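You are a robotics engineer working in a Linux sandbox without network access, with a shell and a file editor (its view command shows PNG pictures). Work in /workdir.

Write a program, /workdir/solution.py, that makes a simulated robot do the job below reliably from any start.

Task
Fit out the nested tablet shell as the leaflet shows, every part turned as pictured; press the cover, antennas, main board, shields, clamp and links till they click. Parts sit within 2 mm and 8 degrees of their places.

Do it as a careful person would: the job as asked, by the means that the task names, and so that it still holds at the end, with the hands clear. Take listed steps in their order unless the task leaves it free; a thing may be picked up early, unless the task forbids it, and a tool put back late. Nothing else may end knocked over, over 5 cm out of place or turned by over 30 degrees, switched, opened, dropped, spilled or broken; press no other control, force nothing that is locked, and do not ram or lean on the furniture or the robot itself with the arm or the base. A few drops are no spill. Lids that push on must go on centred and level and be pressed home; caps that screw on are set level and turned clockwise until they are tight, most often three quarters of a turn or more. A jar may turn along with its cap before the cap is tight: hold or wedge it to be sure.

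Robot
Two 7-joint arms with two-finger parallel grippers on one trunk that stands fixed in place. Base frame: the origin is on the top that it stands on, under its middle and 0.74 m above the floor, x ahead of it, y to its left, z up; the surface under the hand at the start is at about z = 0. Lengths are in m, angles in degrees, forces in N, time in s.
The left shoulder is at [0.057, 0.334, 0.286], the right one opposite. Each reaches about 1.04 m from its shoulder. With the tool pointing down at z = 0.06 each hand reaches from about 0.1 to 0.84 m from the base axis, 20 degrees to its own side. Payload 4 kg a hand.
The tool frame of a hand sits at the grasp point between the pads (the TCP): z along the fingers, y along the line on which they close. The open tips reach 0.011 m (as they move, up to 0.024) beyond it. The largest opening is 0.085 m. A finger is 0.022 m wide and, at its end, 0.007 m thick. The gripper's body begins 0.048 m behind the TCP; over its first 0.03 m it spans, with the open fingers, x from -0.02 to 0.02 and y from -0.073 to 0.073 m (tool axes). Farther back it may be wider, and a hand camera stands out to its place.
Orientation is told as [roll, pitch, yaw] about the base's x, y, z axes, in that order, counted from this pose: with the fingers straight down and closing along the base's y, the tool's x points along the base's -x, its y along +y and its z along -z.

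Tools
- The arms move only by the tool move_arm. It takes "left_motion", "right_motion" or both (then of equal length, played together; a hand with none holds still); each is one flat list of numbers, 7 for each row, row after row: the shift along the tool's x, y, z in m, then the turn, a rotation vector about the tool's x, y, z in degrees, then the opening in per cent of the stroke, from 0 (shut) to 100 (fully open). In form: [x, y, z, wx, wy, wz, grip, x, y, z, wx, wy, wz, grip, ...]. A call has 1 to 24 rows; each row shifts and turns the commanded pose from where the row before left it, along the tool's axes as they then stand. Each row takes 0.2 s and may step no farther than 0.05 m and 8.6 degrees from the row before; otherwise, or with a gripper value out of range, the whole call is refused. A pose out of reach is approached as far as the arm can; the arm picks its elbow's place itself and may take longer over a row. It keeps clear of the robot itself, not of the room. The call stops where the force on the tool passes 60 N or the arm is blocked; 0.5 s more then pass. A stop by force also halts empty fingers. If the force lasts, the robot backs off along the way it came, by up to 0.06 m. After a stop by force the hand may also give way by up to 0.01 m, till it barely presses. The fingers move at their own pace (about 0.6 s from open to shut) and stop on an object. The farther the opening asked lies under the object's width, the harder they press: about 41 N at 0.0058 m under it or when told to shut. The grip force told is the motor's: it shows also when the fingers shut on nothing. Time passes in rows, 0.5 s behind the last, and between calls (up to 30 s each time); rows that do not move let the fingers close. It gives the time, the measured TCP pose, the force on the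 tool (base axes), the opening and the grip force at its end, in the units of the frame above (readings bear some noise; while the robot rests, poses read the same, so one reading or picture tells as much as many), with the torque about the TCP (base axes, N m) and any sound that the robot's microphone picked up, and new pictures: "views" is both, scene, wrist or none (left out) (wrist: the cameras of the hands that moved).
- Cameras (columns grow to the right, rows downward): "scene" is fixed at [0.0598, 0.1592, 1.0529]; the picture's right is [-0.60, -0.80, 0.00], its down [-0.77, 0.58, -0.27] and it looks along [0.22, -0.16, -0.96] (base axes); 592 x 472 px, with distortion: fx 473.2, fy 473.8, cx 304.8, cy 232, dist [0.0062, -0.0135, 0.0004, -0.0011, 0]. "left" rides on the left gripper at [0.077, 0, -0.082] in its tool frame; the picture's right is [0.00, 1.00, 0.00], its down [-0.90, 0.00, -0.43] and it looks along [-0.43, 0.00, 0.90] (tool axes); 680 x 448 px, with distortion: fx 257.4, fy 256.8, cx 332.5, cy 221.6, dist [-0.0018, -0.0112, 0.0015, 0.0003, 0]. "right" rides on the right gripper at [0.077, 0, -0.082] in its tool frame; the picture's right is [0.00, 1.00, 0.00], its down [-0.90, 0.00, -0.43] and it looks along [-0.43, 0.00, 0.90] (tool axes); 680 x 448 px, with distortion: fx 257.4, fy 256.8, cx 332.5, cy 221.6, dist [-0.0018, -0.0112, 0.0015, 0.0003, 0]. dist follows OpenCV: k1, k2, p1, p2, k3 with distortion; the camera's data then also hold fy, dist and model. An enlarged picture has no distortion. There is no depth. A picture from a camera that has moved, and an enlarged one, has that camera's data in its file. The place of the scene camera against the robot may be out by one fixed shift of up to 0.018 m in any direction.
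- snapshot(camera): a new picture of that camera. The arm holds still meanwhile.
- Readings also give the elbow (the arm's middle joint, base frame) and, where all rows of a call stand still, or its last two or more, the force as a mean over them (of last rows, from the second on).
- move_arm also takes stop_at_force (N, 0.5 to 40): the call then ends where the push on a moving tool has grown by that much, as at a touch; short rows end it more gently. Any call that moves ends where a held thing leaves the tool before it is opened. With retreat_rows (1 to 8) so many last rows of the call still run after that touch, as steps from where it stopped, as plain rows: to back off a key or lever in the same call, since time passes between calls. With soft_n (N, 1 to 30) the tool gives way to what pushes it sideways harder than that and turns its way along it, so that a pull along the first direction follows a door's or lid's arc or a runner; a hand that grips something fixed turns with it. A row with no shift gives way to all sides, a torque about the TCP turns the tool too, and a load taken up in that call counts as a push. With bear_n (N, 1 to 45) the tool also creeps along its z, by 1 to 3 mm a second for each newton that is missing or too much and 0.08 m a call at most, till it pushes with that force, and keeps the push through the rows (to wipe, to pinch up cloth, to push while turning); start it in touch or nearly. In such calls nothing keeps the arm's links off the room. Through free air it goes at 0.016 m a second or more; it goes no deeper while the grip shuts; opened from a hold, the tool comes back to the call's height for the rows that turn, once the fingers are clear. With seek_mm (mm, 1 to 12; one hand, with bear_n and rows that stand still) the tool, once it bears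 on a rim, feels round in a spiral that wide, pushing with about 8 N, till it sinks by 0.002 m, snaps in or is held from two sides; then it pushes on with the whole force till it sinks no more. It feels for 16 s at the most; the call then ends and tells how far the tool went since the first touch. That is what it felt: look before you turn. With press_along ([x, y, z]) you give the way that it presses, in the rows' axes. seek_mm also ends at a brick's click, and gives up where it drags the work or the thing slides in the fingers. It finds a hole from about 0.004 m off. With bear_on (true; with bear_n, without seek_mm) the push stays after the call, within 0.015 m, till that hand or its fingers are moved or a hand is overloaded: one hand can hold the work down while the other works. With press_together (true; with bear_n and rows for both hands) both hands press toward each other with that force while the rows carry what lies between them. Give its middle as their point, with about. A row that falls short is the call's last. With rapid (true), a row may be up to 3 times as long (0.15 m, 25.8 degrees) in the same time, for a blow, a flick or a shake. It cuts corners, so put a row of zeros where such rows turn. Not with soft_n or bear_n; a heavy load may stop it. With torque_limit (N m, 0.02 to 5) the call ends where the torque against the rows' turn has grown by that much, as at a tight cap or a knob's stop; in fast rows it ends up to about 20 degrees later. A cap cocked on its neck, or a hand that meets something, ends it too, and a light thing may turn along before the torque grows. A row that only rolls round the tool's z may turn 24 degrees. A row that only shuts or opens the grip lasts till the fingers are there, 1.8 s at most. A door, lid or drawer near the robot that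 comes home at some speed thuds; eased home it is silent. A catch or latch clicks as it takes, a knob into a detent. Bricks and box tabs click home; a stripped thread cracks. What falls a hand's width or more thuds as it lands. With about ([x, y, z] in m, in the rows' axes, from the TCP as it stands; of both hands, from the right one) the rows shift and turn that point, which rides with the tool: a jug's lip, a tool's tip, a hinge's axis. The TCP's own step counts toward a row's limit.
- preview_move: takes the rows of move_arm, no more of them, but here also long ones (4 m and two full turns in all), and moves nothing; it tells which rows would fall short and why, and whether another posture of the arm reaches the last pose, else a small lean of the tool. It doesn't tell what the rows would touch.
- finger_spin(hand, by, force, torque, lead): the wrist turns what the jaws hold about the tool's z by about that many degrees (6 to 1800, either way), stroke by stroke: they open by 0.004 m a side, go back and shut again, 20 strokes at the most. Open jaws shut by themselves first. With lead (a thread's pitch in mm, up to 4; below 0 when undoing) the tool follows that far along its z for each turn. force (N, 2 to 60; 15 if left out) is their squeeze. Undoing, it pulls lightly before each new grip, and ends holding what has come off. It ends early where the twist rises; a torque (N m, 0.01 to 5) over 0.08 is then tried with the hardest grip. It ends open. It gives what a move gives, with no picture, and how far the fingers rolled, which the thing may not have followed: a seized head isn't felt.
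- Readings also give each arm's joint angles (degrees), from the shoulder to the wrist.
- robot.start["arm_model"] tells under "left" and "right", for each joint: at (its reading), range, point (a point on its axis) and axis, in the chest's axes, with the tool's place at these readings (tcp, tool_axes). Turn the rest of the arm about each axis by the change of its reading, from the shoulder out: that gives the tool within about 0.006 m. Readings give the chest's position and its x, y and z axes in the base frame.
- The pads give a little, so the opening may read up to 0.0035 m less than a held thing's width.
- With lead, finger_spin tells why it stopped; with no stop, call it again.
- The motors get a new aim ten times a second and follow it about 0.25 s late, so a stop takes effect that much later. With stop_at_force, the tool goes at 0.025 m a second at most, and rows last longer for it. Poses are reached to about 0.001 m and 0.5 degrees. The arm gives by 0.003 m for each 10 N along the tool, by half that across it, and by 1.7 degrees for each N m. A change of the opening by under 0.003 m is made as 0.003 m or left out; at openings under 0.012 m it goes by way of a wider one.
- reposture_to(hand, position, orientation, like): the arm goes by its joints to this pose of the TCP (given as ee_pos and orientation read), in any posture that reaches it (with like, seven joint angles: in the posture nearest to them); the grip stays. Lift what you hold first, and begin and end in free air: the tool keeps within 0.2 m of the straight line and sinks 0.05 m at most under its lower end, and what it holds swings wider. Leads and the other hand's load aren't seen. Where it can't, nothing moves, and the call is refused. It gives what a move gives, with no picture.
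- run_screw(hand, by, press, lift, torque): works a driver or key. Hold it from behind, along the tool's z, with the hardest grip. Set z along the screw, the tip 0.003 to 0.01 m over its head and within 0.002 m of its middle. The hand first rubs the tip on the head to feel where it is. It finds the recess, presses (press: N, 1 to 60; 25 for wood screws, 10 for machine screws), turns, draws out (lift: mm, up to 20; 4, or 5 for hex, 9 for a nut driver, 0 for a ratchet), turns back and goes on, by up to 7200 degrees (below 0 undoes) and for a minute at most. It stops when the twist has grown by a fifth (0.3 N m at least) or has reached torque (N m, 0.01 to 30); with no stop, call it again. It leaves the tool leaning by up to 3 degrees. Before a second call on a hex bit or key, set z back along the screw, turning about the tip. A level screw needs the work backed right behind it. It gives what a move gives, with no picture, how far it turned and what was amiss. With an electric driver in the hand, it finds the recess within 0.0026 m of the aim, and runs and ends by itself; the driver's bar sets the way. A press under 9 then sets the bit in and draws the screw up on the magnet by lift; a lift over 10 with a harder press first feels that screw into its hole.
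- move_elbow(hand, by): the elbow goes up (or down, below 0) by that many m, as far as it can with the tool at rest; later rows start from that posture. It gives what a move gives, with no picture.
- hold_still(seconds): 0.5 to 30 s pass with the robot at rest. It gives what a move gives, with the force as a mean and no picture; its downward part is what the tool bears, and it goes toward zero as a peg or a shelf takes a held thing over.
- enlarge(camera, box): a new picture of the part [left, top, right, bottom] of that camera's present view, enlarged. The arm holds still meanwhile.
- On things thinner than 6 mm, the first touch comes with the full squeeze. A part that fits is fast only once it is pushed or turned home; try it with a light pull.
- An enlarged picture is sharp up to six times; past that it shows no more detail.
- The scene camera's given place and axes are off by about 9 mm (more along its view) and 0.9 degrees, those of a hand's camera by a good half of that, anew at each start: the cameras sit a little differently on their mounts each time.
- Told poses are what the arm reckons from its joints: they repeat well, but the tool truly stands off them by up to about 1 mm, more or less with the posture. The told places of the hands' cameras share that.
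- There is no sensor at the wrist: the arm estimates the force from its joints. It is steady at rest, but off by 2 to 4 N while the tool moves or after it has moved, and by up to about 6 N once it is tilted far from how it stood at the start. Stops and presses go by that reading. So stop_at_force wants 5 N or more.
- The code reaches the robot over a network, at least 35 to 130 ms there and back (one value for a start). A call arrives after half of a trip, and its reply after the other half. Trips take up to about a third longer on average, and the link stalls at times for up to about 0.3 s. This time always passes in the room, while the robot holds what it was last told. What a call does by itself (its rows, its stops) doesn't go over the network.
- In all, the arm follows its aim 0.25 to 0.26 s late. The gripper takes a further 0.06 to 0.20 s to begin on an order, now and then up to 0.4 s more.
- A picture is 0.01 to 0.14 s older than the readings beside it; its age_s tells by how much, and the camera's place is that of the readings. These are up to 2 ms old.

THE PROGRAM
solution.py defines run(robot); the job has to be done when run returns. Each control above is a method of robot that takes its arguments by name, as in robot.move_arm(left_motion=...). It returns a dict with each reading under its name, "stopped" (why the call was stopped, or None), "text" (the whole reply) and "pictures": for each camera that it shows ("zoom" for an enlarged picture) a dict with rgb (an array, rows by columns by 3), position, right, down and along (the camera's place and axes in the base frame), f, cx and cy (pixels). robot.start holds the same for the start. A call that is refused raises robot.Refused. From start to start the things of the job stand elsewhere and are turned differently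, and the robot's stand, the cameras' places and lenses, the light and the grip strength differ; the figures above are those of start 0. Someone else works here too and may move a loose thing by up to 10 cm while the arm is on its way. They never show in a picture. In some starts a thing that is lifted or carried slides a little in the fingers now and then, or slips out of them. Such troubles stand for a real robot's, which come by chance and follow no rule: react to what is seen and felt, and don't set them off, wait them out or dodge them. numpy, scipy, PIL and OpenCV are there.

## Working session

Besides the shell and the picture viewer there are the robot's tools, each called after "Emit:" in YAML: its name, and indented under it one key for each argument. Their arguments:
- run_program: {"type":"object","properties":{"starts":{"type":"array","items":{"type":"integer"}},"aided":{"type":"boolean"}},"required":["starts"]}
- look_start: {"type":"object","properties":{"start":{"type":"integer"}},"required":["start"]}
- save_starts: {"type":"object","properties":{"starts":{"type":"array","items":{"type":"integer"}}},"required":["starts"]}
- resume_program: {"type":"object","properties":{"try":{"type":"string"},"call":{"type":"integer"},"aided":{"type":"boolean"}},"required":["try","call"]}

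Start 0 reads:
time: 0.0
left_ee_pos: [0.4733, 0.2672, 0.3054]
left_orientation: [-0.1, -0.1, 0.1]
left_contact_force: [0.0, 0.0, 0.0]
left_moment: [0.0, 0.0, 0.0]
left_finger_gap: 0.0851
left_gripper_force: 0.2
left_joint angles: [-33.4, 28.2, -65.6, 87.0, 25.8, 81.3, 146.4]
left_elbow: [0.217, 0.4439, 0.6588]
right_ee_pos: [0.4447, -0.1169, 0.2938]
right_orientation: [0.1, 0.0, 0.0]
right_contact_force: [0.0, 0.0, 0.0]
right_moment: [0.0, 0.0, 0.0]
right_finger_gap: 0.0851
right_gripper_force: 0.1
right_joint angles: [4.8, 22.6, -35.2, 85.2, 13.1, 76.4, 139.0]
right_elbow: [0.2179, -0.3231, 0.6761]
chest position: [0.0002, -0.0, 0.2858]
chest axes: [[1.0, 0.0004, 0.0], [-0.0004, 1.0, 0.0], [0.0, 0.0, 1.0]]
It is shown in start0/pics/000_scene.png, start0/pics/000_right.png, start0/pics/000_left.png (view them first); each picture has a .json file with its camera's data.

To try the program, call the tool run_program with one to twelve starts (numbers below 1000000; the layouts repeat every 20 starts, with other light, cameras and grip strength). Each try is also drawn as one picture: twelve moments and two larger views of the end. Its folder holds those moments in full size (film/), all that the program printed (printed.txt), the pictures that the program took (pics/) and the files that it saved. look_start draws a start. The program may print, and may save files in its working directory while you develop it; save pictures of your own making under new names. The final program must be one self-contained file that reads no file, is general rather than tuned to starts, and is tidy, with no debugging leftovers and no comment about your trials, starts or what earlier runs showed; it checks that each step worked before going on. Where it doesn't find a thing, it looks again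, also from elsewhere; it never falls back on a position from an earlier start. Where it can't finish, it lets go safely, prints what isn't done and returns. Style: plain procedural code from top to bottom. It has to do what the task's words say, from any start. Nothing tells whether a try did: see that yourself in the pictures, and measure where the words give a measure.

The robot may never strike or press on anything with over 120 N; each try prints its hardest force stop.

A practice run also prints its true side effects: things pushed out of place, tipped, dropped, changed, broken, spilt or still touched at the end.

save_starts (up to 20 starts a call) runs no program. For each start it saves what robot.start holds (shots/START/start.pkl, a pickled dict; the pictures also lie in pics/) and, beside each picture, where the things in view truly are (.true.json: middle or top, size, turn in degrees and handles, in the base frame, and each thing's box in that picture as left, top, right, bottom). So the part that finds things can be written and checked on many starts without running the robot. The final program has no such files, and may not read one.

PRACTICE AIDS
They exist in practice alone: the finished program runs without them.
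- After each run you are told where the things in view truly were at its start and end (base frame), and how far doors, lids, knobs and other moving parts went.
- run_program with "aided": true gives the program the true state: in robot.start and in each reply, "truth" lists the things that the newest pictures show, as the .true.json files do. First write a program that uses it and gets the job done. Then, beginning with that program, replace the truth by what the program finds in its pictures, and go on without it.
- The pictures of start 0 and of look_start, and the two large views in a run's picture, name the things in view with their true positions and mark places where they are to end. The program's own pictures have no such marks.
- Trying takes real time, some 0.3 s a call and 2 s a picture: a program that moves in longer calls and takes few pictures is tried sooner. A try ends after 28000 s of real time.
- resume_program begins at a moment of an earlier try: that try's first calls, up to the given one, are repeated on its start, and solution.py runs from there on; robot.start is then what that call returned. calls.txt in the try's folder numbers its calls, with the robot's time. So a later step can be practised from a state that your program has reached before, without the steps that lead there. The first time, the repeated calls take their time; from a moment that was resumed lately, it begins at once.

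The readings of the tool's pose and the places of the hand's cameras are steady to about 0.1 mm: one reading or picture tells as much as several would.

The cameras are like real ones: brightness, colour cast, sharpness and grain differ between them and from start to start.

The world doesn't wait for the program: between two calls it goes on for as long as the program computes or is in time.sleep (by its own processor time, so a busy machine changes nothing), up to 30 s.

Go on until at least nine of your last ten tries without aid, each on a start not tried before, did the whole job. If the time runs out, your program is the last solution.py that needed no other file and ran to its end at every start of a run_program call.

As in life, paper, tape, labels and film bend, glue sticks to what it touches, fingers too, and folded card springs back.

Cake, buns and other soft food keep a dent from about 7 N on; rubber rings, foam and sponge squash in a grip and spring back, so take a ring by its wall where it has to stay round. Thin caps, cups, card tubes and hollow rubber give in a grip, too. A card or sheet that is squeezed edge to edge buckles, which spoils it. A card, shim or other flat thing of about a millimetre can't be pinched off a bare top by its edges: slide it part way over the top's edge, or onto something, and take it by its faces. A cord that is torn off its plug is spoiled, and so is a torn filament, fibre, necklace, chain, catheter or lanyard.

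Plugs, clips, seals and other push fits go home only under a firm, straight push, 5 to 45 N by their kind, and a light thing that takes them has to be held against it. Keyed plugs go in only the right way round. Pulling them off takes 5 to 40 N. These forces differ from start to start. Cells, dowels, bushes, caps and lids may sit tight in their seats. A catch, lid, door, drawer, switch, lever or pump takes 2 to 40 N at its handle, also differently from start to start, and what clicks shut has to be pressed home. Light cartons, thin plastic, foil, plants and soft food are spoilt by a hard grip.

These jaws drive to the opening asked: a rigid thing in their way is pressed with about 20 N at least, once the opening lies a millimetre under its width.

```bash
cd /workdir; ls -laR . | head -50; cat start0/pics/*.json; nproc; free -g; python3 -V
```

```text
.:
total 16
drwxr-xr-x  4 agent agent 4096 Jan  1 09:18 .
drwxr-xr-x 22 root  root  4096 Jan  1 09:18 ..
drwxr-xr-x  2 agent agent 4096 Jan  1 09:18 pics
drwxr-xr-x  3 agent agent 4096 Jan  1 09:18 start0

./pics:
total 8
drwxr-xr-x 2 agent agent 4096 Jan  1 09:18 .
drwxr-xr-x 4 agent agent 4096 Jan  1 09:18 ..

./start0:
total 12
drwxr-xr-x 3 agent agent 4096 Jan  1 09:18 .
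drwxr-xr-x 4 agent agent 4096 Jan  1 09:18 ..
drwxr-xr-x 2 agent agent 4096 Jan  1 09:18 pics

./start0/pics:
total 1216
drwxr-xr-x 2 agent agent   4096 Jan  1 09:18 .
drwxr-xr-x 3 agent agent   4096 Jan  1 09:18 ..
-rw-r--r-- 1 agent agent    276 Jan  1  1970 000_left.json
-rw-r--r-- 1 agent agent 415507 Jan  1  1970 000_left.png
-rw-r--r-- 1 agent agent    276 Jan  1  1970 000_right.json
-rw-r--r-- 1 agent agent 400055 Jan  1  1970 000_right.png
-rw-r--r-- 1 agent agent    278 Jan  1  1970 000_scene.json
-rw-r--r-- 1 agent agent 403122 Jan  1  1970 000_scene.png
{"position": [0.3954, 0.2666, 0.3867], "right": [-0.0012, 1.0, -0.0013], "down": [0.9022, 0.0015, 0.4312], "along": [0.4312, -0.0007, -0.9022], "f": 257.4, "cx": 332.5, "cy": 221.6, "fy": 256.8, "dist": [-0.0018, -0.0112, 0.0015, 0.0003, 0], "model": "radial", "age_s": 0.132}{"position": [0.3685, -0.1174, 0.3759], "right": [-0.0002, 1.0, 0.0005], "down": [0.9029, -0.0001, 0.4299], "along": [0.4299, 0.0006, -0.9029], "f": 257.4, "cx": 332.5, "cy": 221.6, "fy": 256.8, "dist": [-0.0018, -0.0112, 0.0015, 0.0003, 0], "model": "radial", "age_s": 0.128}{"position": [0.0598, 0.1592, 1.0529], "right": [-0.5971, -0.8021, 0.0], "down": [-0.7728, 0.5753, -0.2681], "along": [0.2151, -0.1601, -0.9634], "f": 473.2, "cx": 304.8, "cy": 232.0, "fy": 473.8, "dist": [0.0062, -0.0135, 0.0004, -0.0011, 0], "model": "radial", "age_s": 0.126}2
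               total        used        free      shared  buff/cache   available
Mem:               3           0           3           0           0           3
Swap:              0           0           0
Python 3.13.15
```

View /workdir/start0/pics/000_scene.png

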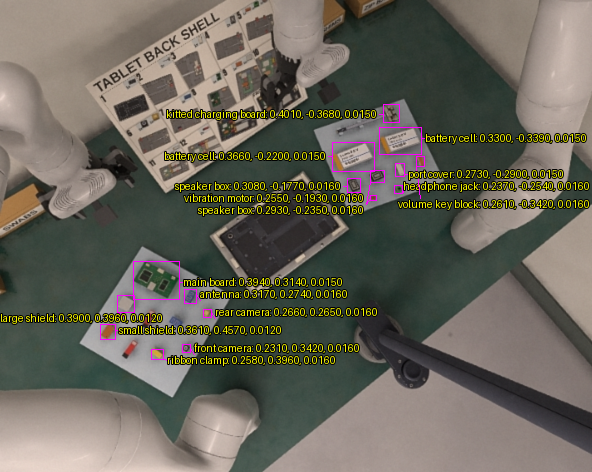

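View /workdir/start0/pics/000_right.png

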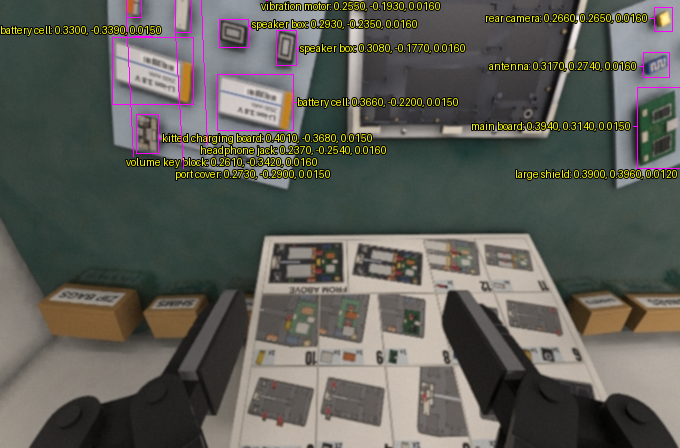

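View /workdir/start0/pics/000_left.png

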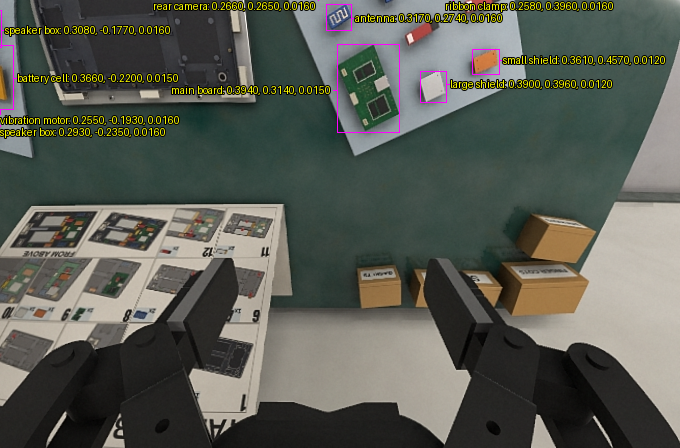

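Emit:
save_starts:
  starts: [0,1,2,3,4,5,6,7,8,9,10,11,12,13,14,15,16,17,18,19]

```text
shots/0: start.pkl, pics/000_scene.true.json, pics/000_right.true.json, pics/000_left.true.json
shots/1: start.pkl, pics/000_scene.true.json, pics/000_right.true.json, pics/000_left.true.json
shots/2: start.pkl, pics/000_scene.true.json, pics/000_right.true.json, pics/000_left.true.json
shots/3: start.pkl, pics/000_scene.true.json, pics/000_right.true.json, pics/000_left.true.json
shots/4: start.pkl, pics/000_scene.true.json, pics/000_right.true.json, pics/000_left.true.json
shots/5: start.pkl, pics/000_scene.true.json, pics/000_right.true.json, pics/000_left.true.json
shots/6: start.pkl, pics/000_scene.true.json, pics/000_right.true.json, pics/000_left.true.json
shots/7: start.pkl, pics/000_scene.true.json, pics/000_right.true.json, pics/000_left.true.json
shots/8: start.pkl, pics/000_scene.true.json, pics/000_right.true.json, pics/000_left.true.json
shots/9: start.pkl, pics/000_scene.true.json, pics/000_right.true.json, pics/000_left.true.json
shots/10: start.pkl, pics/000_scene.true.json, pics/000_right.true.json, pics/000_left.true.json
shots/11: start.pkl, pics/000_scene.true.json, pics/000_right.true.json, pics/000_left.true.json
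shots/12: start.pkl, pics/000_scene.true.json, pics/000_right.true.json, pics/000_left.true.json
shots/13: start.pkl, pics/000_scene.true.json, pics/000_right.true.json, pics/000_left.true.json
shots/14: start.pkl, pics/000_scene.true.json, pics/000_right.true.json, pics/000_left.true.json
shots/15: start.pkl, pics/000_scene.true.json, pics/000_right.true.json, pics/000_left.true.json
shots/16: start.pkl, pics/000_scene.true.json, pics/000_right.true.json, pics/000_left.true.json
shots/17: start.pkl, pics/000_scene.true.json, pics/000_right.true.json, pics/000_left.true.json
shots/18: start.pkl, pics/000_scene.true.json, pics/000_right.true.json, pics/000_left.true.json
shots/19: start.pkl, pics/000_scene.true.json, pics/000_right.true.json, pics/000_left.true.json
```

Emit:
look_start:
  start: 1

```text
time: 0.0
left_ee_pos: [0.4489, 0.4376, 0.2698]
left_orientation: [0.1, -0.1, 0.1]
left_contact_force: [0.0, 0.0, 0.0]
left_moment: [0.0, 0.0, 0.0]
left_finger_gap: 0.0851
left_gripper_force: 0.0
left_joint angles: [26.9, 21.0, 58.7, 97.3, -18.7, 72.2, -144.2]
left_elbow: [0.2029, 0.2672, 0.677]
right_ee_pos: [0.4567, -0.0536, 0.2648]
right_orientation: [0.0, 0.0, 0.1]
right_contact_force: [0.0, 0.0, 0.0]
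right_moment: [0.0, 0.0, 0.0]
right_finger_gap: 0.0851
right_gripper_force: 0.0
right_joint angles: [21.8, 27.3, -20.5, 80.5, 9.6, 73.9, 137.2]
right_elbow: [0.24, -0.264, 0.661]
chest position: [-0.0, -0.0, 0.2858]
chest axes: [[1.0, 0.0004, 0.0], [-0.0004, 1.0, 0.0], [0.0, 0.0, 1.0]]
pictures: runs/002_start1/pics/000_scene.png, runs/002_start1/pics/000_right.png, runs/002_start1/pics/000_left.png
```

```bash
cd /workdir; ls shots/0 shots/0/pics; cat shots/0/pics/000_scene.true.json; echo; python3 -c "
import pickle
s=pickle.load(open('shots/0/start.pkl','rb'))
for k,v in s.items():
    if k=='pictures':
        for c,p in v.items(): print(c,{a:(b.shape if hasattr(b,'shape') else b) for a,b in p.items()})
    else: print(k,v)
"; pip list 2>/dev/null
```

```text
shots/0:
pics
start.pkl

shots/0/pics:
000_left.json
000_left.png
000_left.true.json
000_right.json
000_right.png
000_right.true.json
000_scene.json
000_scene.png
000_scene.true.json
{"time_s": 0.0, "things": [{"name": "kitted charging board", "centre": [0.401, -0.368, 0.015], "size": [0.026, 0.044, 0.003], "yaw": 74.0, "tilt": 0, "foot_top_z": [0.013, 0.016], "box": [383, 104, 399, 122]}, {"name": "vibration motor", "centre": [0.255, -0.193, 0.016], "size": [0.012, 0.012, 0.005], "yaw": -106.0, "tilt": 0, "foot_top_z": [0.013, 0.018], "box": [370, 195, 376, 200]}, {"name": "headphone jack", "centre": [0.237, -0.254, 0.016], "size": [0.014, 0.012, 0.006], "yaw": 166.0, "tilt": 0, "foot_top_z": [0.013, 0.019], "box": [394, 185, 402, 193]}, {"name": "volume key block", "centre": [0.261, -0.342, 0.016], "size": [0.024, 0.012, 0.006], "yaw": -20.0, "tilt": 0, "foot_top_z": [0.013, 0.019], "box": [416, 156, 424, 166]}, {"name": "rear camera", "centre": [0.266, 0.265, 0.016], "size": [0.014, 0.014, 0.006], "yaw": -59.0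, "tilt": 0, "foot_top_z": [0.013, 0.019], "box": [203, 309, 211, 317]}, {"name": "front camera", "centre": [0.231, 0.342, 0.016], "size": [0.012, 0.012, 0.006], "yaw": -73.0, "tilt": 0, "foot_top_z": [0.013, 0.019], "box": [182, 344, 190, 352]}, {"name": "battery cell", "centre": [0.366, -0.22, 0.015], "size": [0.09, 0.044, 0.004], "yaw": -104.0, "tilt": 0, "foot_top_z": [0.013, 0.017], "box": [332, 142, 374, 171]}, {"name": "speaker box", "centre": [0.308, -0.177, 0.016], "size": [0.02, 0.03, 0.006], "yaw": -103.0, "tilt": 0, "foot_top_z": [0.013, 0.019], "box": [347, 178, 360, 192]}, {"name": "battery cell", "centre": [0.33, -0.339, 0.015], "size": [0.09, 0.044, 0.004], "yaw": -108.0, "tilt": 0, "foot_top_z": [0.013, 0.017], "box": [379, 127, 421, 154]}, {"name": "speaker box", "centre": [0.293, -0.235, 0.016], "size": [0.02, 0.03, 0.006], "yaw": -14.0, "tilt": 0, "foot_top_z": [0.013, 0.019], "box": [370, 170, 384, 182]}, {"name": "port cover", "centre": [0.273, -0.29, 0.015], "size": [0.012, 0.03, 0.005], "yaw": -109.0, "tilt": 0, "foot_top_z": [0.013, 0.018], "box": [395, 163, 404, 176]}, {"name": "ribbon clamp", "centre": [0.258, 0.396, 0.016], "size": [0.01, 0.024, 0.006], "yaw": -69.0, "tilt": 0, "foot_top_z": [0.013, 0.019], "box": [151, 349, 163, 359]}, {"name": "main board", "centre": [0.394, 0.314, 0.015], "size": [0.05, 0.088, 0.004], "yaw": -63.0, "tilt": 0, "foot_top_z": [0.013, 0.017], "box": [133, 261, 179, 299]}, {"name": "large shield", "centre": [0.39, 0.396, 0.012], "size": [0.028, 0.026, 0.003], "yaw": 25.0, "tilt": 0, "foot_top_z": [0.011, 0.014], "box": [117, 295, 134, 312]}, {"name": "small shield", "centre": [0.361, 0.457, 0.012], "size": [0.028, 0.018, 0.003], "yaw": -68.0, "tilt": 0, "foot_top_z": [0.011, 0.014], "box": [100, 324, 115, 339]},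 {"name": "antenna", "centre": [0.317, 0.274, 0.016], "size": [0.026, 0.014, 0.005], "yaw": -62.0, "tilt": 0, "foot_top_z": [0.013, 0.018], "box": [184, 289, 196, 303]}]}
stopped None
text time: 0.0
left_ee_pos: [0.4733, 0.2672, 0.3054]
left_orientation: [-0.1, -0.1, 0.1]
left_contact_force: [0.0, 0.0, 0.0]
left_moment: [0.0, 0.0, 0.0]
left_finger_gap: 0.0851
left_gripper_force: 0.2
left_joint angles: [-33.4, 28.2, -65.6, 87.0, 25.8, 81.3, 146.4]
left_elbow: [0.217, 0.4439, 0.6588]
right_ee_pos: [0.4447, -0.1169, 0.2938]
right_orientation: [0.1, 0.0, 0.0]
right_contact_force: [0.0, 0.0, 0.0]
right_moment: [0.0, 0.0, 0.0]
right_finger_gap: 0.0851
right_gripper_force: 0.1
right_joint angles: [4.8, 22.6, -35.2, 85.2, 13.1, 76.4, 139.0]
right_elbow: [0.2179, -0.3231, 0.6761]
chest position: [0.0002, -0.0, 0.2858]
chest axes: [[1.0, 0.0004, 0.0], [-0.0004, 1.0, 0.0], [0.0, 0.0, 1.0]]
time 0.0
left_ee_pos [0.4733, 0.2672, 0.3054]
left_orientation [-0.1, -0.1, 0.1]
left_contact_force [0.0, 0.0, 0.0]
left_moment [0.0, 0.0, 0.0]
left_finger_gap 0.0851
left_gripper_force 0.2
left_joint angles [-33.4, 28.2, -65.6, 87.0, 25.8, 81.3, 146.4]
left_elbow [0.217, 0.4439, 0.6588]
right_ee_pos [0.4447, -0.1169, 0.2938]
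right_orientation [0.1, 0.0, 0.0]
right_contact_force [0.0, 0.0, 0.0]
right_moment [0.0, 0.0, 0.0]
right_finger_gap 0.0851
right_gripper_force 0.1
right_joint angles [4.8, 22.6, -35.2, 85.2, 13.1, 76.4, 139.0]
right_elbow [0.2179, -0.3231, 0.6761]
chest position [0.0002, -0.0, 0.2858]
chest axes [[1.0, 0.0004, 0.0], [-0.0004, 1.0, 0.0], [0.0, 0.0, 1.0]]
scene {'position': (3,), 'right': (3,), 'down': (3,), 'along': (3,), 'f': 473.2, 'cx': 304.8, 'cy': 232.0, 'fy': 473.8, 'dist': (5,), 'model': 'radial', 'age_s': 0.126, 'rgb': (472, 592, 3)}
right {'position': (3,), 'right': (3,), 'down': (3,), 'along': (3,), 'f': 257.4, 'cx': 332.5, 'cy': 221.6, 'fy': 256.8, 'dist': (5,), 'model': 'radial', 'age_s': 0.128, 'rgb': (448, 680, 3)}
left {'position': (3,), 'right': (3,), 'down': (3,), 'along': (3,), 'f': 257.4, 'cx': 332.5, 'cy': 221.6, 'fy': 256.8, 'dist': (5,), 'model': 'radial', 'age_s': 0.132, 'rgb': (448, 680, 3)}
arm_model {'left': {'at': [-33.39, 28.25, -65.63, 87.03, 25.84, 81.31, 146.43], 'range': [[-175.0, 175.0], [-126.0, 126.0], [-175.0, 175.0], [2.0, 145.0], [-175.0, 175.0], [-117.0, 117.0], [-175.0, 175.0]], 'point': [[0.06, 0.33, -0.1283], [0.057, 0.3345, 0.0], [0.1367, 0.3946, 0.1854], [0.217, 0.4444, 0.3734], [0.3859, 0.3255, 0.345], [0.4731, 0.2675, 0.3292], [0.4733, 0.2672, 0.1618]], 'axis': [[0.0, 0.0, -1.0], [-0.5503, 0.8349, 0.0], [0.3951, 0.2604, 0.8809], [0.4429, 0.7861, -0.4311], [0.8242, -0.5463, -0.1494], [0.5525, 0.8335, -0.0002], [0.0014, -0.0011, -1.0]], 'slides': [False, False, False, False, False, False, False], 'tcp': [0.4735, 0.267, 0.0197], 'tool_axes': [[-1.0, -0.0007, -0.0014], [-0.0007, 1.0, -0.0011], [0.0014, -0.0011, -1.0]]}, 'right': {'at': [4.81, 22.58, -35.22, 85.17, 13.14, 76.38, 138.96], 'range': [[-175.0, 175.0], [-126.0, 126.0],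 [-175.0, 175.0], [2.0, 145.0], [-175.0, 175.0], [-117.0, 117.0], [-175.0, 175.0]], 'point': [[0.06, -0.33, -0.1283], [0.0605, -0.3354, 0.0], [0.1415, -0.3349, 0.1943], [0.2181, -0.3233, 0.39], [0.3671, -0.1853, 0.3424], [0.4447, -0.1176, 0.3176], [0.4446, -0.1173, 0.1501]], 'axis': [[0.0, 0.0, 1.0], [-0.0838, 0.9965, 0.0], [-0.3826, -0.0322, -0.9234], [-0.5991, 0.7695, 0.2214], [-0.7331, -0.6383, 0.2348], [-0.6566, 0.7543, 0.0005], [-0.0002, -0.0009, 1.0]], 'slides': [False, False, False, False, False, False, False], 'tcp': [0.4446, -0.1172, 0.0081], 'tool_axes': [[-1.0, 0.0001, -0.0002], [0.0001, 1.0, 0.0009], [0.0002, 0.0009, -1.0]]}}
```

View /workdir/runs/002_start1/pics/000_scene.png

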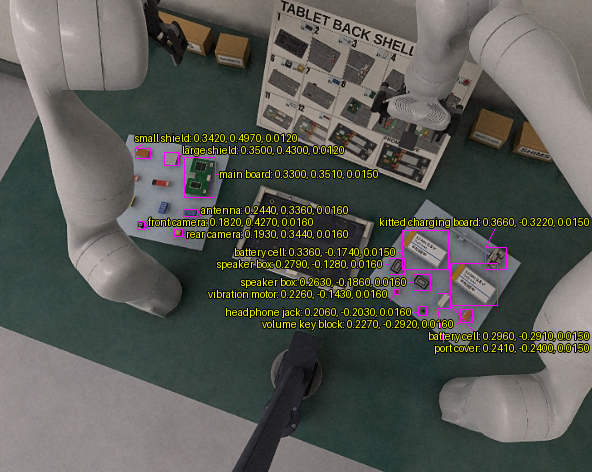

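```bash
cd /workdir; cat > mont.py <<'E'
import sys, numpy as np
from PIL import Image, ImageDraw
def montage(files, out, cols, scale=1.0, labels=None):
    ims=[Image.open(f).convert('RGB') if isinstance(f,str) else Image.fromarray(f) for f in files]
    w=int(max(i.width for i in ims)*scale); h=int(max(i.height for i in ims)*scale)
    rows=(len(ims)+cols-1)//cols
    M=Image.new('RGB',(w*cols,h*rows))
    for k,i in enumerate(ims):
        i=i.resize((int(i.width*scale),int(i.height*scale)),Image.LANCZOS)
        if labels: ImageDraw.Draw(i).text((3,3),str(labels[k]),fill=(255,255,0))
        M.paste(i,((k%cols)*w,(k//cols)*h))
    M.save(out)
if __name__=='__main__':
    montage(sys.argv[4:],sys.argv[1],int(sys.argv[2]),float(sys.argv[3]),[f[-24:] for f in sys.argv[4:]])
E
mkdir -p v; python3 mont.py v/m1.png 3 1.0 shots/{0,1,2,3,4,5,6,7,8}/pics/000_scene.png
python3 - <<'E'
import json,pickle,numpy as np
for s in range(20):
    d={}
    for c in ('scene','left','right'):
        for t in json.load(open(f'shots/{s}/pics/000_{c}.true.json'))['things']:
            d[(t['name'],tuple(t['centre']))]=t
    st=pickle.load(open(f'shots/{s}/start.pkl','rb'))
    p=st['pictures']
    print(s,len(d),p['scene']['position'],p['scene']['f'],p['scene']['rgb'].shape,p['left']['f'],p['left']['rgb'].shape,p['right']['f'],st['left_ee_pos'],st['right_ee_pos'],st['chest position'])
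    if s<4:
        for k,t in sorted(d.items()): print('   ',t['name'],t['centre'],t['size'],t['yaw'])
E
```

```text
0 16 [0.0598 0.1592 1.0529] 473.2 (472, 592, 3) 257.4 (448, 680, 3) 257.4 [0.4733, 0.2672, 0.3054] [0.4447, -0.1169, 0.2938] [0.0002, -0.0, 0.2858]
    antenna [0.317, 0.274, 0.016] [0.026, 0.014, 0.005] -62.0
    battery cell [0.33, -0.339, 0.015] [0.09, 0.044, 0.004] -108.0
    battery cell [0.366, -0.22, 0.015] [0.09, 0.044, 0.004] -104.0
    front camera [0.231, 0.342, 0.016] [0.012, 0.012, 0.006] -73.0
    headphone jack [0.237, -0.254, 0.016] [0.014, 0.012, 0.006] 166.0
    kitted charging board [0.401, -0.368, 0.015] [0.026, 0.044, 0.003] 74.0
    large shield [0.39, 0.396, 0.012] [0.028, 0.026, 0.003] 25.0
    main board [0.394, 0.314, 0.015] [0.05, 0.088, 0.004] -63.0
    port cover [0.273, -0.29, 0.015] [0.012, 0.03, 0.005] -109.0
    rear camera [0.266, 0.265, 0.016] [0.014, 0.014, 0.006] -59.0
    ribbon clamp [0.258, 0.396, 0.016] [0.01, 0.024, 0.006] -69.0
    small shield [0.361, 0.457, 0.012] [0.028, 0.018, 0.003] -68.0
    speaker box [0.293, -0.235, 0.016] [0.02, 0.03, 0.006] -14.0
    speaker box [0.308, -0.177, 0.016] [0.02, 0.03, 0.006] -103.0
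    vibration motor [0.255, -0.193, 0.016] [0.012, 0.012, 0.005] -106.0
    volume key block [0.261, -0.342, 0.016] [0.024, 0.012, 0.006] -20.0
1 16 [-0.0209 -0.0416  1.0602] 501.7 (472, 592, 3) 257.4 (448, 680, 3) 257.4 [0.4489, 0.4376, 0.2698] [0.4567, -0.0536, 0.2648] [-0.0, -0.0, 0.2858]
    antenna [0.244, 0.336, 0.016] [0.026, 0.014, 0.005] -80.0
    battery cell [0.296, -0.291, 0.015] [0.09, 0.044, 0.004] -110.0
    battery cell [0.336, -0.174, 0.015] [0.09, 0.044, 0.004] -106.0
    front camera [0.182, 0.427, 0.016] [0.012, 0.012, 0.006] -91.0
    headphone jack [0.206, -0.203, 0.016] [0.014, 0.012, 0.006] 164.0
    kitted charging board [0.366, -0.322, 0.015] [0.026, 0.044, 0.003] 72.0
    large shield [0.35, 0.43, 0.012] [0.028, 0.026, 0.003] 7.0
    main board [0.33, 0.351, 0.015] [0.05, 0.088, 0.004] -81.0
    port cover [0.241, -0.24, 0.015] [0.012, 0.03, 0.005] -111.0
    rear camera [0.193, 0.344, 0.016] [0.014, 0.014, 0.006] -77.0
    ribbon clamp [0.225, 0.471, 0.016] [0.01, 0.024, 0.006] -87.0
    small shield [0.342, 0.497, 0.012] [0.028, 0.018, 0.003] -86.0
    speaker box [0.263, -0.186, 0.016] [0.02, 0.03, 0.006] -16.0
    speaker box [0.279, -0.128, 0.016] [0.02, 0.03, 0.006] -105.0
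    vibration motor [0.226, -0.143, 0.016] [0.012, 0.012, 0.005] -108.0
    volume key block [0.227, -0.292, 0.016] [0.024, 0.012, 0.006] -22.0
2 16 [ 0.0699 -0.0827  1.0794] 593.9 (472, 592, 3) 257.4 (448, 680, 3) 257.4 [0.4047, 0.2196, 0.3296] [0.4456, -0.1119, 0.3323] [-0.0001, 0.0, 0.2858]
    antenna [0.325, 0.311, 0.016] [0.026, 0.014, 0.005] -97.0
    battery cell [0.304, -0.253, 0.015] [0.09, 0.044, 0.004] -83.0
    battery cell [0.312, -0.377, 0.015] [0.09, 0.044, 0.004] -87.0
    front camera [0.293, 0.416, 0.016] [0.012, 0.012, 0.006] -108.0
    headphone jack [0.195, -0.33, 0.016] [0.014, 0.012, 0.006] -173.0
    kitted charging board [0.388, -0.379, 0.015] [0.026, 0.044, 0.003] 95.0
    large shield [0.454, 0.369, 0.012] [0.028, 0.026, 0.003] -10.0
    main board [0.412, 0.299, 0.015] [0.05, 0.088, 0.004] -98.0
    port cover [0.242, -0.351, 0.015] [0.012, 0.03, 0.005] -88.0
    rear camera [0.278, 0.333, 0.016] [0.014, 0.014, 0.006] -94.0
    ribbon clamp [0.347, 0.445, 0.016] [0.01, 0.024, 0.006] -104.0
    small shield [0.467, 0.436, 0.012] [0.028, 0.018, 0.003] -103.0
    speaker box [0.234, -0.233, 0.016] [0.02, 0.03, 0.006] -82.0
    speaker box [0.241, -0.292, 0.016] [0.02, 0.03, 0.006] 7.0
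    vibration motor [0.19, -0.266, 0.016] [0.012, 0.012, 0.005] -85.0
    volume key block [0.248, -0.404, 0.016] [0.024, 0.012, 0.006] 1.0
3 16 [-0.1981  0.392   0.711 ] 498.6 (472, 592, 3) 257.4 (448, 680, 3) 257.4 [0.54, -0.0536, 0.2869] [0.412, -0.6295, 0.322] [0.0, -0.0, 0.2858]
    antenna [0.146, 0.046, 0.016] [0.026, 0.014, 0.005] -105.0
    battery cell [0.268, -0.595, 0.015] [0.09, 0.044, 0.004] -98.0
    battery cell [0.282, -0.472, 0.015] [0.09, 0.044, 0.004] -94.0
    battery link [0.223, 0.109, 0.014] [0.039, 0.012, 0.004] -104.0
    front camera [0.129, 0.154, 0.016] [0.012, 0.012, 0.006] -116.0
    kitted charging board [0.343, -0.611, 0.015] [0.026, 0.044, 0.003] 84.0
    large shield [0.282, 0.085, 0.012] [0.028, 0.026, 0.003] -18.0
    main board [0.23, 0.022, 0.015] [0.05, 0.088, 0.004] -106.0
    port cover [0.204, -0.557, 0.015] [0.012, 0.03, 0.005] -99.0
    rear camera [0.103, 0.074, 0.016] [0.014, 0.014, 0.006] -102.0
    ribbon clamp [0.186, 0.175, 0.016] [0.01, 0.024, 0.006] -112.0
    small shield [0.303, 0.15, 0.012] [0.028, 0.018, 0.003] -111.0
    speaker box [0.213, -0.5, 0.016] [0.02, 0.03, 0.006] -4.0
    speaker box [0.217, -0.44, 0.016] [0.02, 0.03, 0.006] -93.0
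    vibration motor [0.169, -0.465, 0.016] [0.012, 0.012, 0.005] -96.0
    volume key block [0.2, -0.611, 0.016] [0.024, 0.012, 0.006] -10.0
4 16 [0.0601 0.9427 0.5035] 565.8 (472, 592, 3) 257.4 (448, 680, 3) 257.4 [0.4349, 0.4681, 0.287] [0.3759, 0.0104, 0.3254] [0.0, -0.0001, 0.2859]
5 16 [ 0.083  -0.0149  1.0423] 479.7 (472, 592, 3) 257.4 (448, 680, 3) 257.4 [0.3982, 0.2318, 0.348] [0.4325, -0.1567, 0.2744] [0.0002, 0.0001, 0.286]
6 16 [0.0629 0.8596 0.4228] 581.1 (472, 592, 3) 257.4 (448, 680, 3) 257.4 [0.385, 0.2518, 0.329] [0.3681, -0.0779, 0.3296] [0.0001, -0.0001, 0.2859]
7 16 [0.013  0.8953 0.3542] 649.1 (472, 592, 3) 257.4 (448, 680, 3) 257.4 [0.4012, 0.2269, 0.3424] [0.4419, -0.1277, 0.2715] [0.0001, 0.0, 0.2857]
8 16 [-0.3672  0.3528  0.4906] 527.6 (472, 592, 3) 257.4 (448, 680, 3) 257.4 [0.4518, -0.0865, 0.2633] [0.0653, -0.8009, 0.2755] [-0.0, 0.0001, 0.2858]
9 16 [0.0852 0.0973 1.0897] 549.7 (472, 592, 3) 257.4 (448, 680, 3) 257.4 [0.4088, 0.2107, 0.3018] [0.4409, -0.13, 0.2483] [0.0001, -0.0001, 0.2857]
10 16 [-0.3991  0.8145  0.3466] 584.6 (472, 592, 3) 257.4 (448, 680, 3) 257.4 [0.4257, 0.4602, 0.2536] [0.3762, 0.0012, 0.2838] [-0.0001, 0.0, 0.2859]
11 16 [0.071  0.8789 0.3174] 638.3 (472, 592, 3) 257.4 (448, 680, 3) 257.4 [0.4072, 0.2123, 0.3032] [0.4976, -0.2178, 0.2687] [-0.0, 0.0, 0.286]
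12 16 [-0.3562  1.0343  0.4004] 649.1 (472, 592, 3) 257.4 (448, 680, 3) 257.4 [0.5012, 0.2098, 0.2743] [0.4978, -0.2178, 0.2914] [-0.0001, -0.0001, 0.2858]
13 16 [ 0.0185 -0.0593  1.0308] 581.1 (472, 592, 3) 257.4 (448, 680, 3) 257.4 [0.4764, 0.2619, 0.2445] [0.4385, -0.1388, 0.3242] [-0.0001, 0.0001, 0.2857]
14 16 [0.1165 0.8832 0.3256] 575.7 (472, 592, 3) 257.4 (448, 680, 3) 257.4 [0.4915, 0.2323, 0.2552] [0.4383, -0.1372, 0.3198] [0.0001, 0.0, 0.2857]
15 16 [0.1124 0.8889 0.4053] 599.8 (472, 592, 3) 257.4 (448, 680, 3) 257.4 [0.4968, 0.3227, 0.2869] [0.4367, -0.1425, 0.317] [-0.0002, 0.0001, 0.286]
16 16 [-0.3901  1.0866  0.4802] 649.1 (472, 592, 3) 257.4 (448, 680, 3) 257.4 [0.3869, 0.248, 0.3098] [0.4498, -0.0942, 0.2715] [-0.0001, 0.0, 0.2857]
17 16 [0.2018 0.9403 0.5104] 535.3 (472, 592, 3) 257.4 (448, 680, 3) 257.4 [0.4906, 0.4645, 0.3255] [0.4554, -0.0626, 0.2613] [-0.0001, -0.0001, 0.2858]
18 16 [-0.4439  1.0504  0.4018] 649.1 (472, 592, 3) 257.4 (448, 680, 3) 257.4 [0.4452, 0.312, 0.3365] [0.4517, -0.0864, 0.3083] [-0.0002, -0.0001, 0.2859]
19 16 [ 0.1185 -0.0401  1.0836] 536.6 (472, 592, 3) 257.4 (448, 680, 3) 257.4 [0.4654, 0.2814, 0.2911] [0.4321, -0.1585, 0.2783] [-0.0001, 0.0001, 0.2858]
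```

View /workdir/v/m1.png

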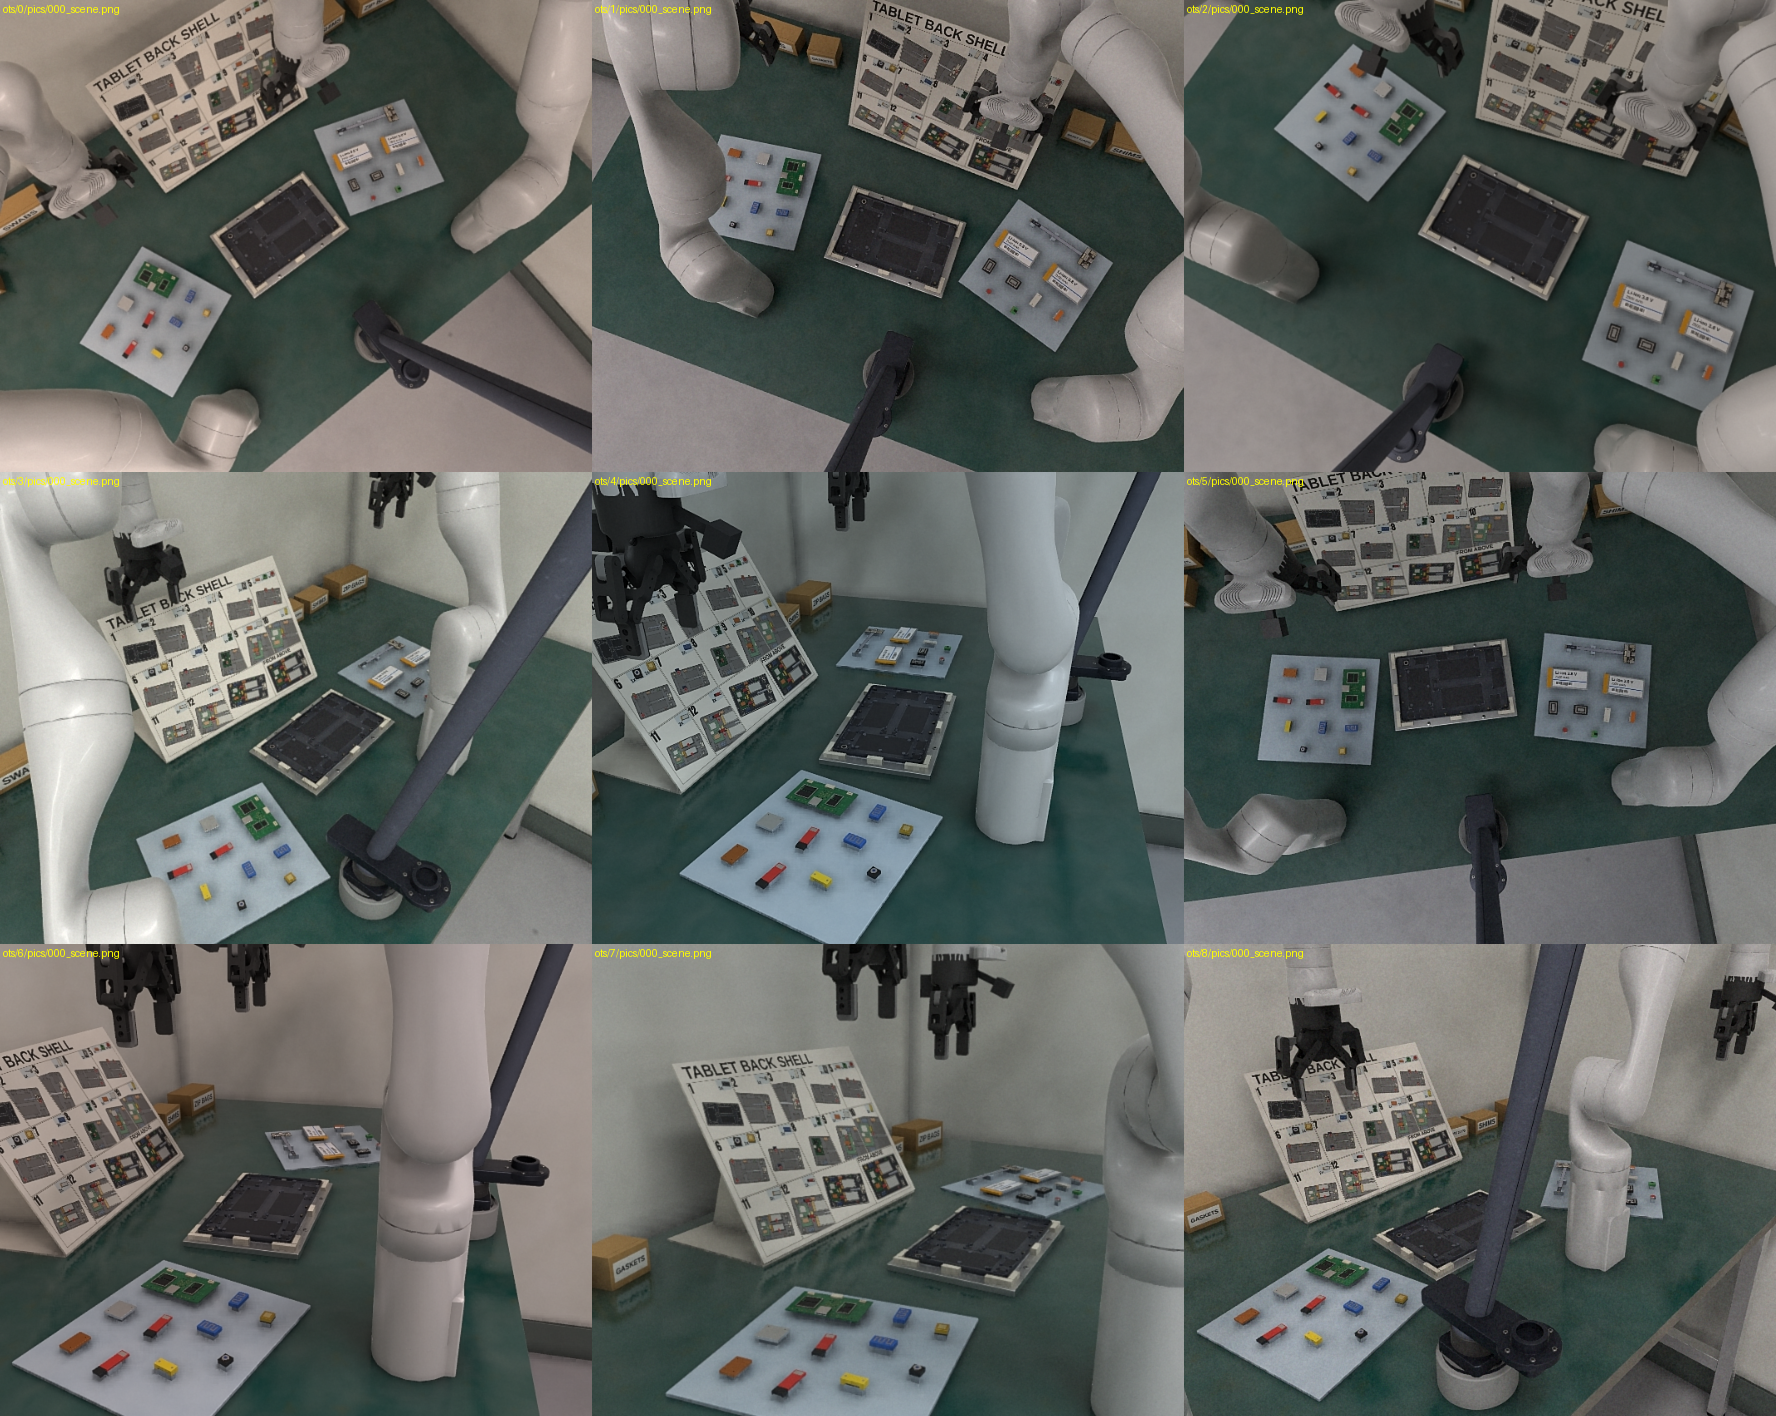

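```bash
cd /workdir; python3 mont.py v/m2.png 4 0.8 shots/{9,10,11,12,13,14,15,16,17,18,19}/pics/000_scene.png
python3 - <<'E'
import json,pickle,numpy as np
from collections import defaultdict
for s in range(20):
    d={}
    for c in ('scene','left','right'):
        for t in json.load(open(f'shots/{s}/pics/000_{c}.true.json'))['things']:
            d[(t['name'],tuple(t['centre']))]=t
    n=defaultdict(list)
    for k,t in d.items(): n[t['name']].append(t)
    mb=n['main board'][0] if n['main board'] else None
    cb=n['kitted charging board'][0] if n['kitted charging board'] else None
    st=pickle.load(open(f'shots/{s}/start.pkl','rb'))
    print(s, mb and (mb['centre'],mb['yaw']), cb and (cb['centre'],cb['yaw']), st['left_orientation'],st['right_orientation'],st['left_joint angles'],st['right_joint angles'])
E
```

```text
0 ([0.394, 0.314, 0.015], -63.0) ([0.401, -0.368, 0.015], 74.0) [-0.1, -0.1, 0.1] [0.1, 0.0, 0.0] [-33.4, 28.2, -65.6, 87.0, 25.8, 81.3, 146.4] [4.8, 22.6, -35.2, 85.2, 13.1, 76.4, 139.0]
1 ([0.33, 0.351, 0.015], -81.0) ([0.366, -0.322, 0.015], 72.0) [0.1, -0.1, 0.1] [0.0, 0.0, 0.1] [26.9, 21.0, 58.7, 97.3, -18.7, 72.2, -144.2] [21.8, 27.3, -20.5, 80.5, 9.6, 73.9, 137.2]
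2 ([0.412, 0.299, 0.015], -98.0) ([0.388, -0.379, 0.015], 95.0) [0.1, -0.1, 0.0] [0.0, 0.0, 0.0] [-5.6, 9.0, -27.3, 93.7, 4.3, 78.3, 157.7] [10.3, 20.7, -28.1, 79.0, 9.6, 82.7, 141.9]
3 ([0.23, 0.022, 0.015], -106.0) ([0.343, -0.611, 0.015], 84.0) [0.2, 0.0, -0.1] [0.0, 0.0, 0.0] [35.2, 46.3, -10.1, 40.9, 7.5, 93.5, 138.3] [-25.8, 21.5, 22.3, 78.1, -8.1, 82.0, -132.1]
4 ([0.318, 0.356, 0.015], -102.0) ([0.421, -0.283, 0.015], 89.0) [0.1, 0.1, 0.1] [0.1, 0.0, 0.0] [5.4, 14.8, 33.2, 95.2, -8.4, 72.6, -150.6] [46.7, 21.3, -0.2, 76.5, 0.0, 82.1, 133.0]
5 ([0.334, 0.245, 0.015], -98.0) ([0.338, -0.37, 0.015], 76.0) [0.1, -0.3, 0.2] [0.0, 0.0, 0.0] [-42.8, 21.5, -82.0, 91.6, 21.6, 85.4, 139.5] [-5.9, 21.0, -42.6, 92.9, 14.8, 71.9, 140.5]
6 ([0.358, 0.28, 0.015], -103.0) ([0.397, -0.349, 0.015], 116.0) [0.0, 0.0, 0.1] [0.0, -0.1, 0.0] [-6.6, 4.6, -21.6, 98.0, 1.8, 77.7, 164.6] [26.3, 13.0, -16.5, 88.0, 3.8, 79.4, 137.0]
7 ([0.405, 0.311, 0.015], -81.0) ([0.41, -0.397, 0.015], 72.0) [-0.1, -0.1, 0.2] [0.0, 0.0, 0.1] [-41.4, 25.2, -85.1, 91.8, 25.1, 86.2, 134.9] [2.4, 22.9, -36.6, 89.5, 14.1, 72.3, 138.9]
8 ([0.311, 0.01, 0.015], -73.0) ([0.307, -0.58, 0.015], 121.0) [0.0, 0.0, 0.1] [-0.1, 0.0, 0.1] [51.8, 38.2, 10.8, 60.0, -6.7, 82.3, 137.6] [-86.6, 23.5, 4.5, 82.5, -1.9, 74.0, -88.6]
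9 ([0.412, 0.345, 0.015], -58.0) ([0.425, -0.386, 0.015], 80.0) [0.0, -0.1, -0.1] [0.0, 0.0, 0.0] [-6.5, 11.3, -30.5, 96.7, 6.0, 73.5, 154.9] [1.9, 24.0, -36.9, 92.7, 15.2, 68.4, 137.9]
10 ([0.363, 0.457, 0.015], -78.0) ([0.364, -0.115, 0.015], 116.0) [0.0, 0.0, 0.0] [0.0, 0.0, 0.0] [16.3, 17.0, 46.9, 101.7, -13.4, 67.1, -145.4] [46.1, 21.6, -0.1, 83.8, 0.0, 74.6, 133.8]
11 ([0.367, 0.279, 0.015], -61.0) ([0.422, -0.361, 0.015], 95.0) [-0.1, 0.0, 0.0] [0.0, 0.0, 0.1] [-33.0, 21.6, -70.6, 96.0, 20.7, 77.3, 139.0] [-19.9, 31.3, -55.4, 85.8, 26.1, 76.7, 142.4]
12 ([0.359, 0.22, 0.015], -93.0) ([0.374, -0.376, 0.015], 98.0) [0.0, 0.0, 0.1] [0.0, 0.0, 0.1] [-17.5, 31.1, -53.4, 84.0, 25.1, 77.5, 142.6] [-18.9, 29.5, -53.8, 82.7, 23.9, 79.7, 144.5]
13 ([0.385, 0.267, 0.015], -87.0) ([0.426, -0.327, 0.015], 94.0) [0.0, 0.0, 0.0] [0.0, 0.0, 0.0] [-15.8, 22.7, -35.1, 94.7, 14.0, 67.0, 157.3] [-0.5, 19.9, -38.8, 83.6, 12.5, 80.7, 141.4]
14 ([0.33, 0.252, 0.015], -74.0) ([0.458, -0.349, 0.015], 93.0) [0.0, -0.1, 0.1] [0.0, 0.1, 0.1] [-17.6, 27.6, -46.0, 89.4, 20.5, 71.7, 148.3] [1.9, 19.6, -35.5, 84.1, 11.4, 80.0, 142.3]
15 ([0.402, 0.299, 0.015], -64.0) ([0.401, -0.379, 0.015], 78.0) [0.0, 0.0, 0.1] [0.1, 0.0, 0.1] [-29.1, 24.9, -45.0, 86.3, 17.8, 76.2, 162.5] [1.1, 19.0, -35.2, 85.4, 11.0, 79.1, 143.2]
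16 ([0.307, 0.273, 0.015], -102.0) ([0.447, -0.34, 0.015], 102.0) [0.0, 0.0, 0.1] [0.0, 0.0, 0.0] [-5.6, 5.7, -21.5, 100.5, 2.2, 74.2, 163.6] [12.1, 24.5, -28.4, 85.2, 11.9, 73.4, 138.3]
17 ([0.394, 0.362, 0.015], -89.0) ([0.367, -0.314, 0.015], 68.0) [0.0, 0.1, -0.1] [0.0, 0.2, 0.0] [16.8, 24.6, 53.5, 80.4, -19.5, 84.7, -144.0] [19.9, 27.0, -21.9, 82.0, 10.1, 73.1, 137.3]
18 ([0.361, 0.297, 0.015], -89.0) ([0.416, -0.347, 0.015], 87.0) [0.0, 0.0, -0.1] [0.0, 0.0, 0.0] [-47.6, 26.3, -76.4, 87.9, 25.6, 85.9, 150.9] [17.1, 23.0, -22.4, 79.1, 8.7, 79.5, 140.6]
19 ([0.321, 0.3, 0.015], -77.0) ([0.378, -0.379, 0.015], 100.0) [0.0, -0.1, 0.1] [0.0, -0.1, 0.1] [-37.3, 28.5, -67.8, 90.8, 26.9, 78.8, 146.5] [-3.7, 19.7, -38.8, 92.7, 12.9, 72.0, 142.7]
```

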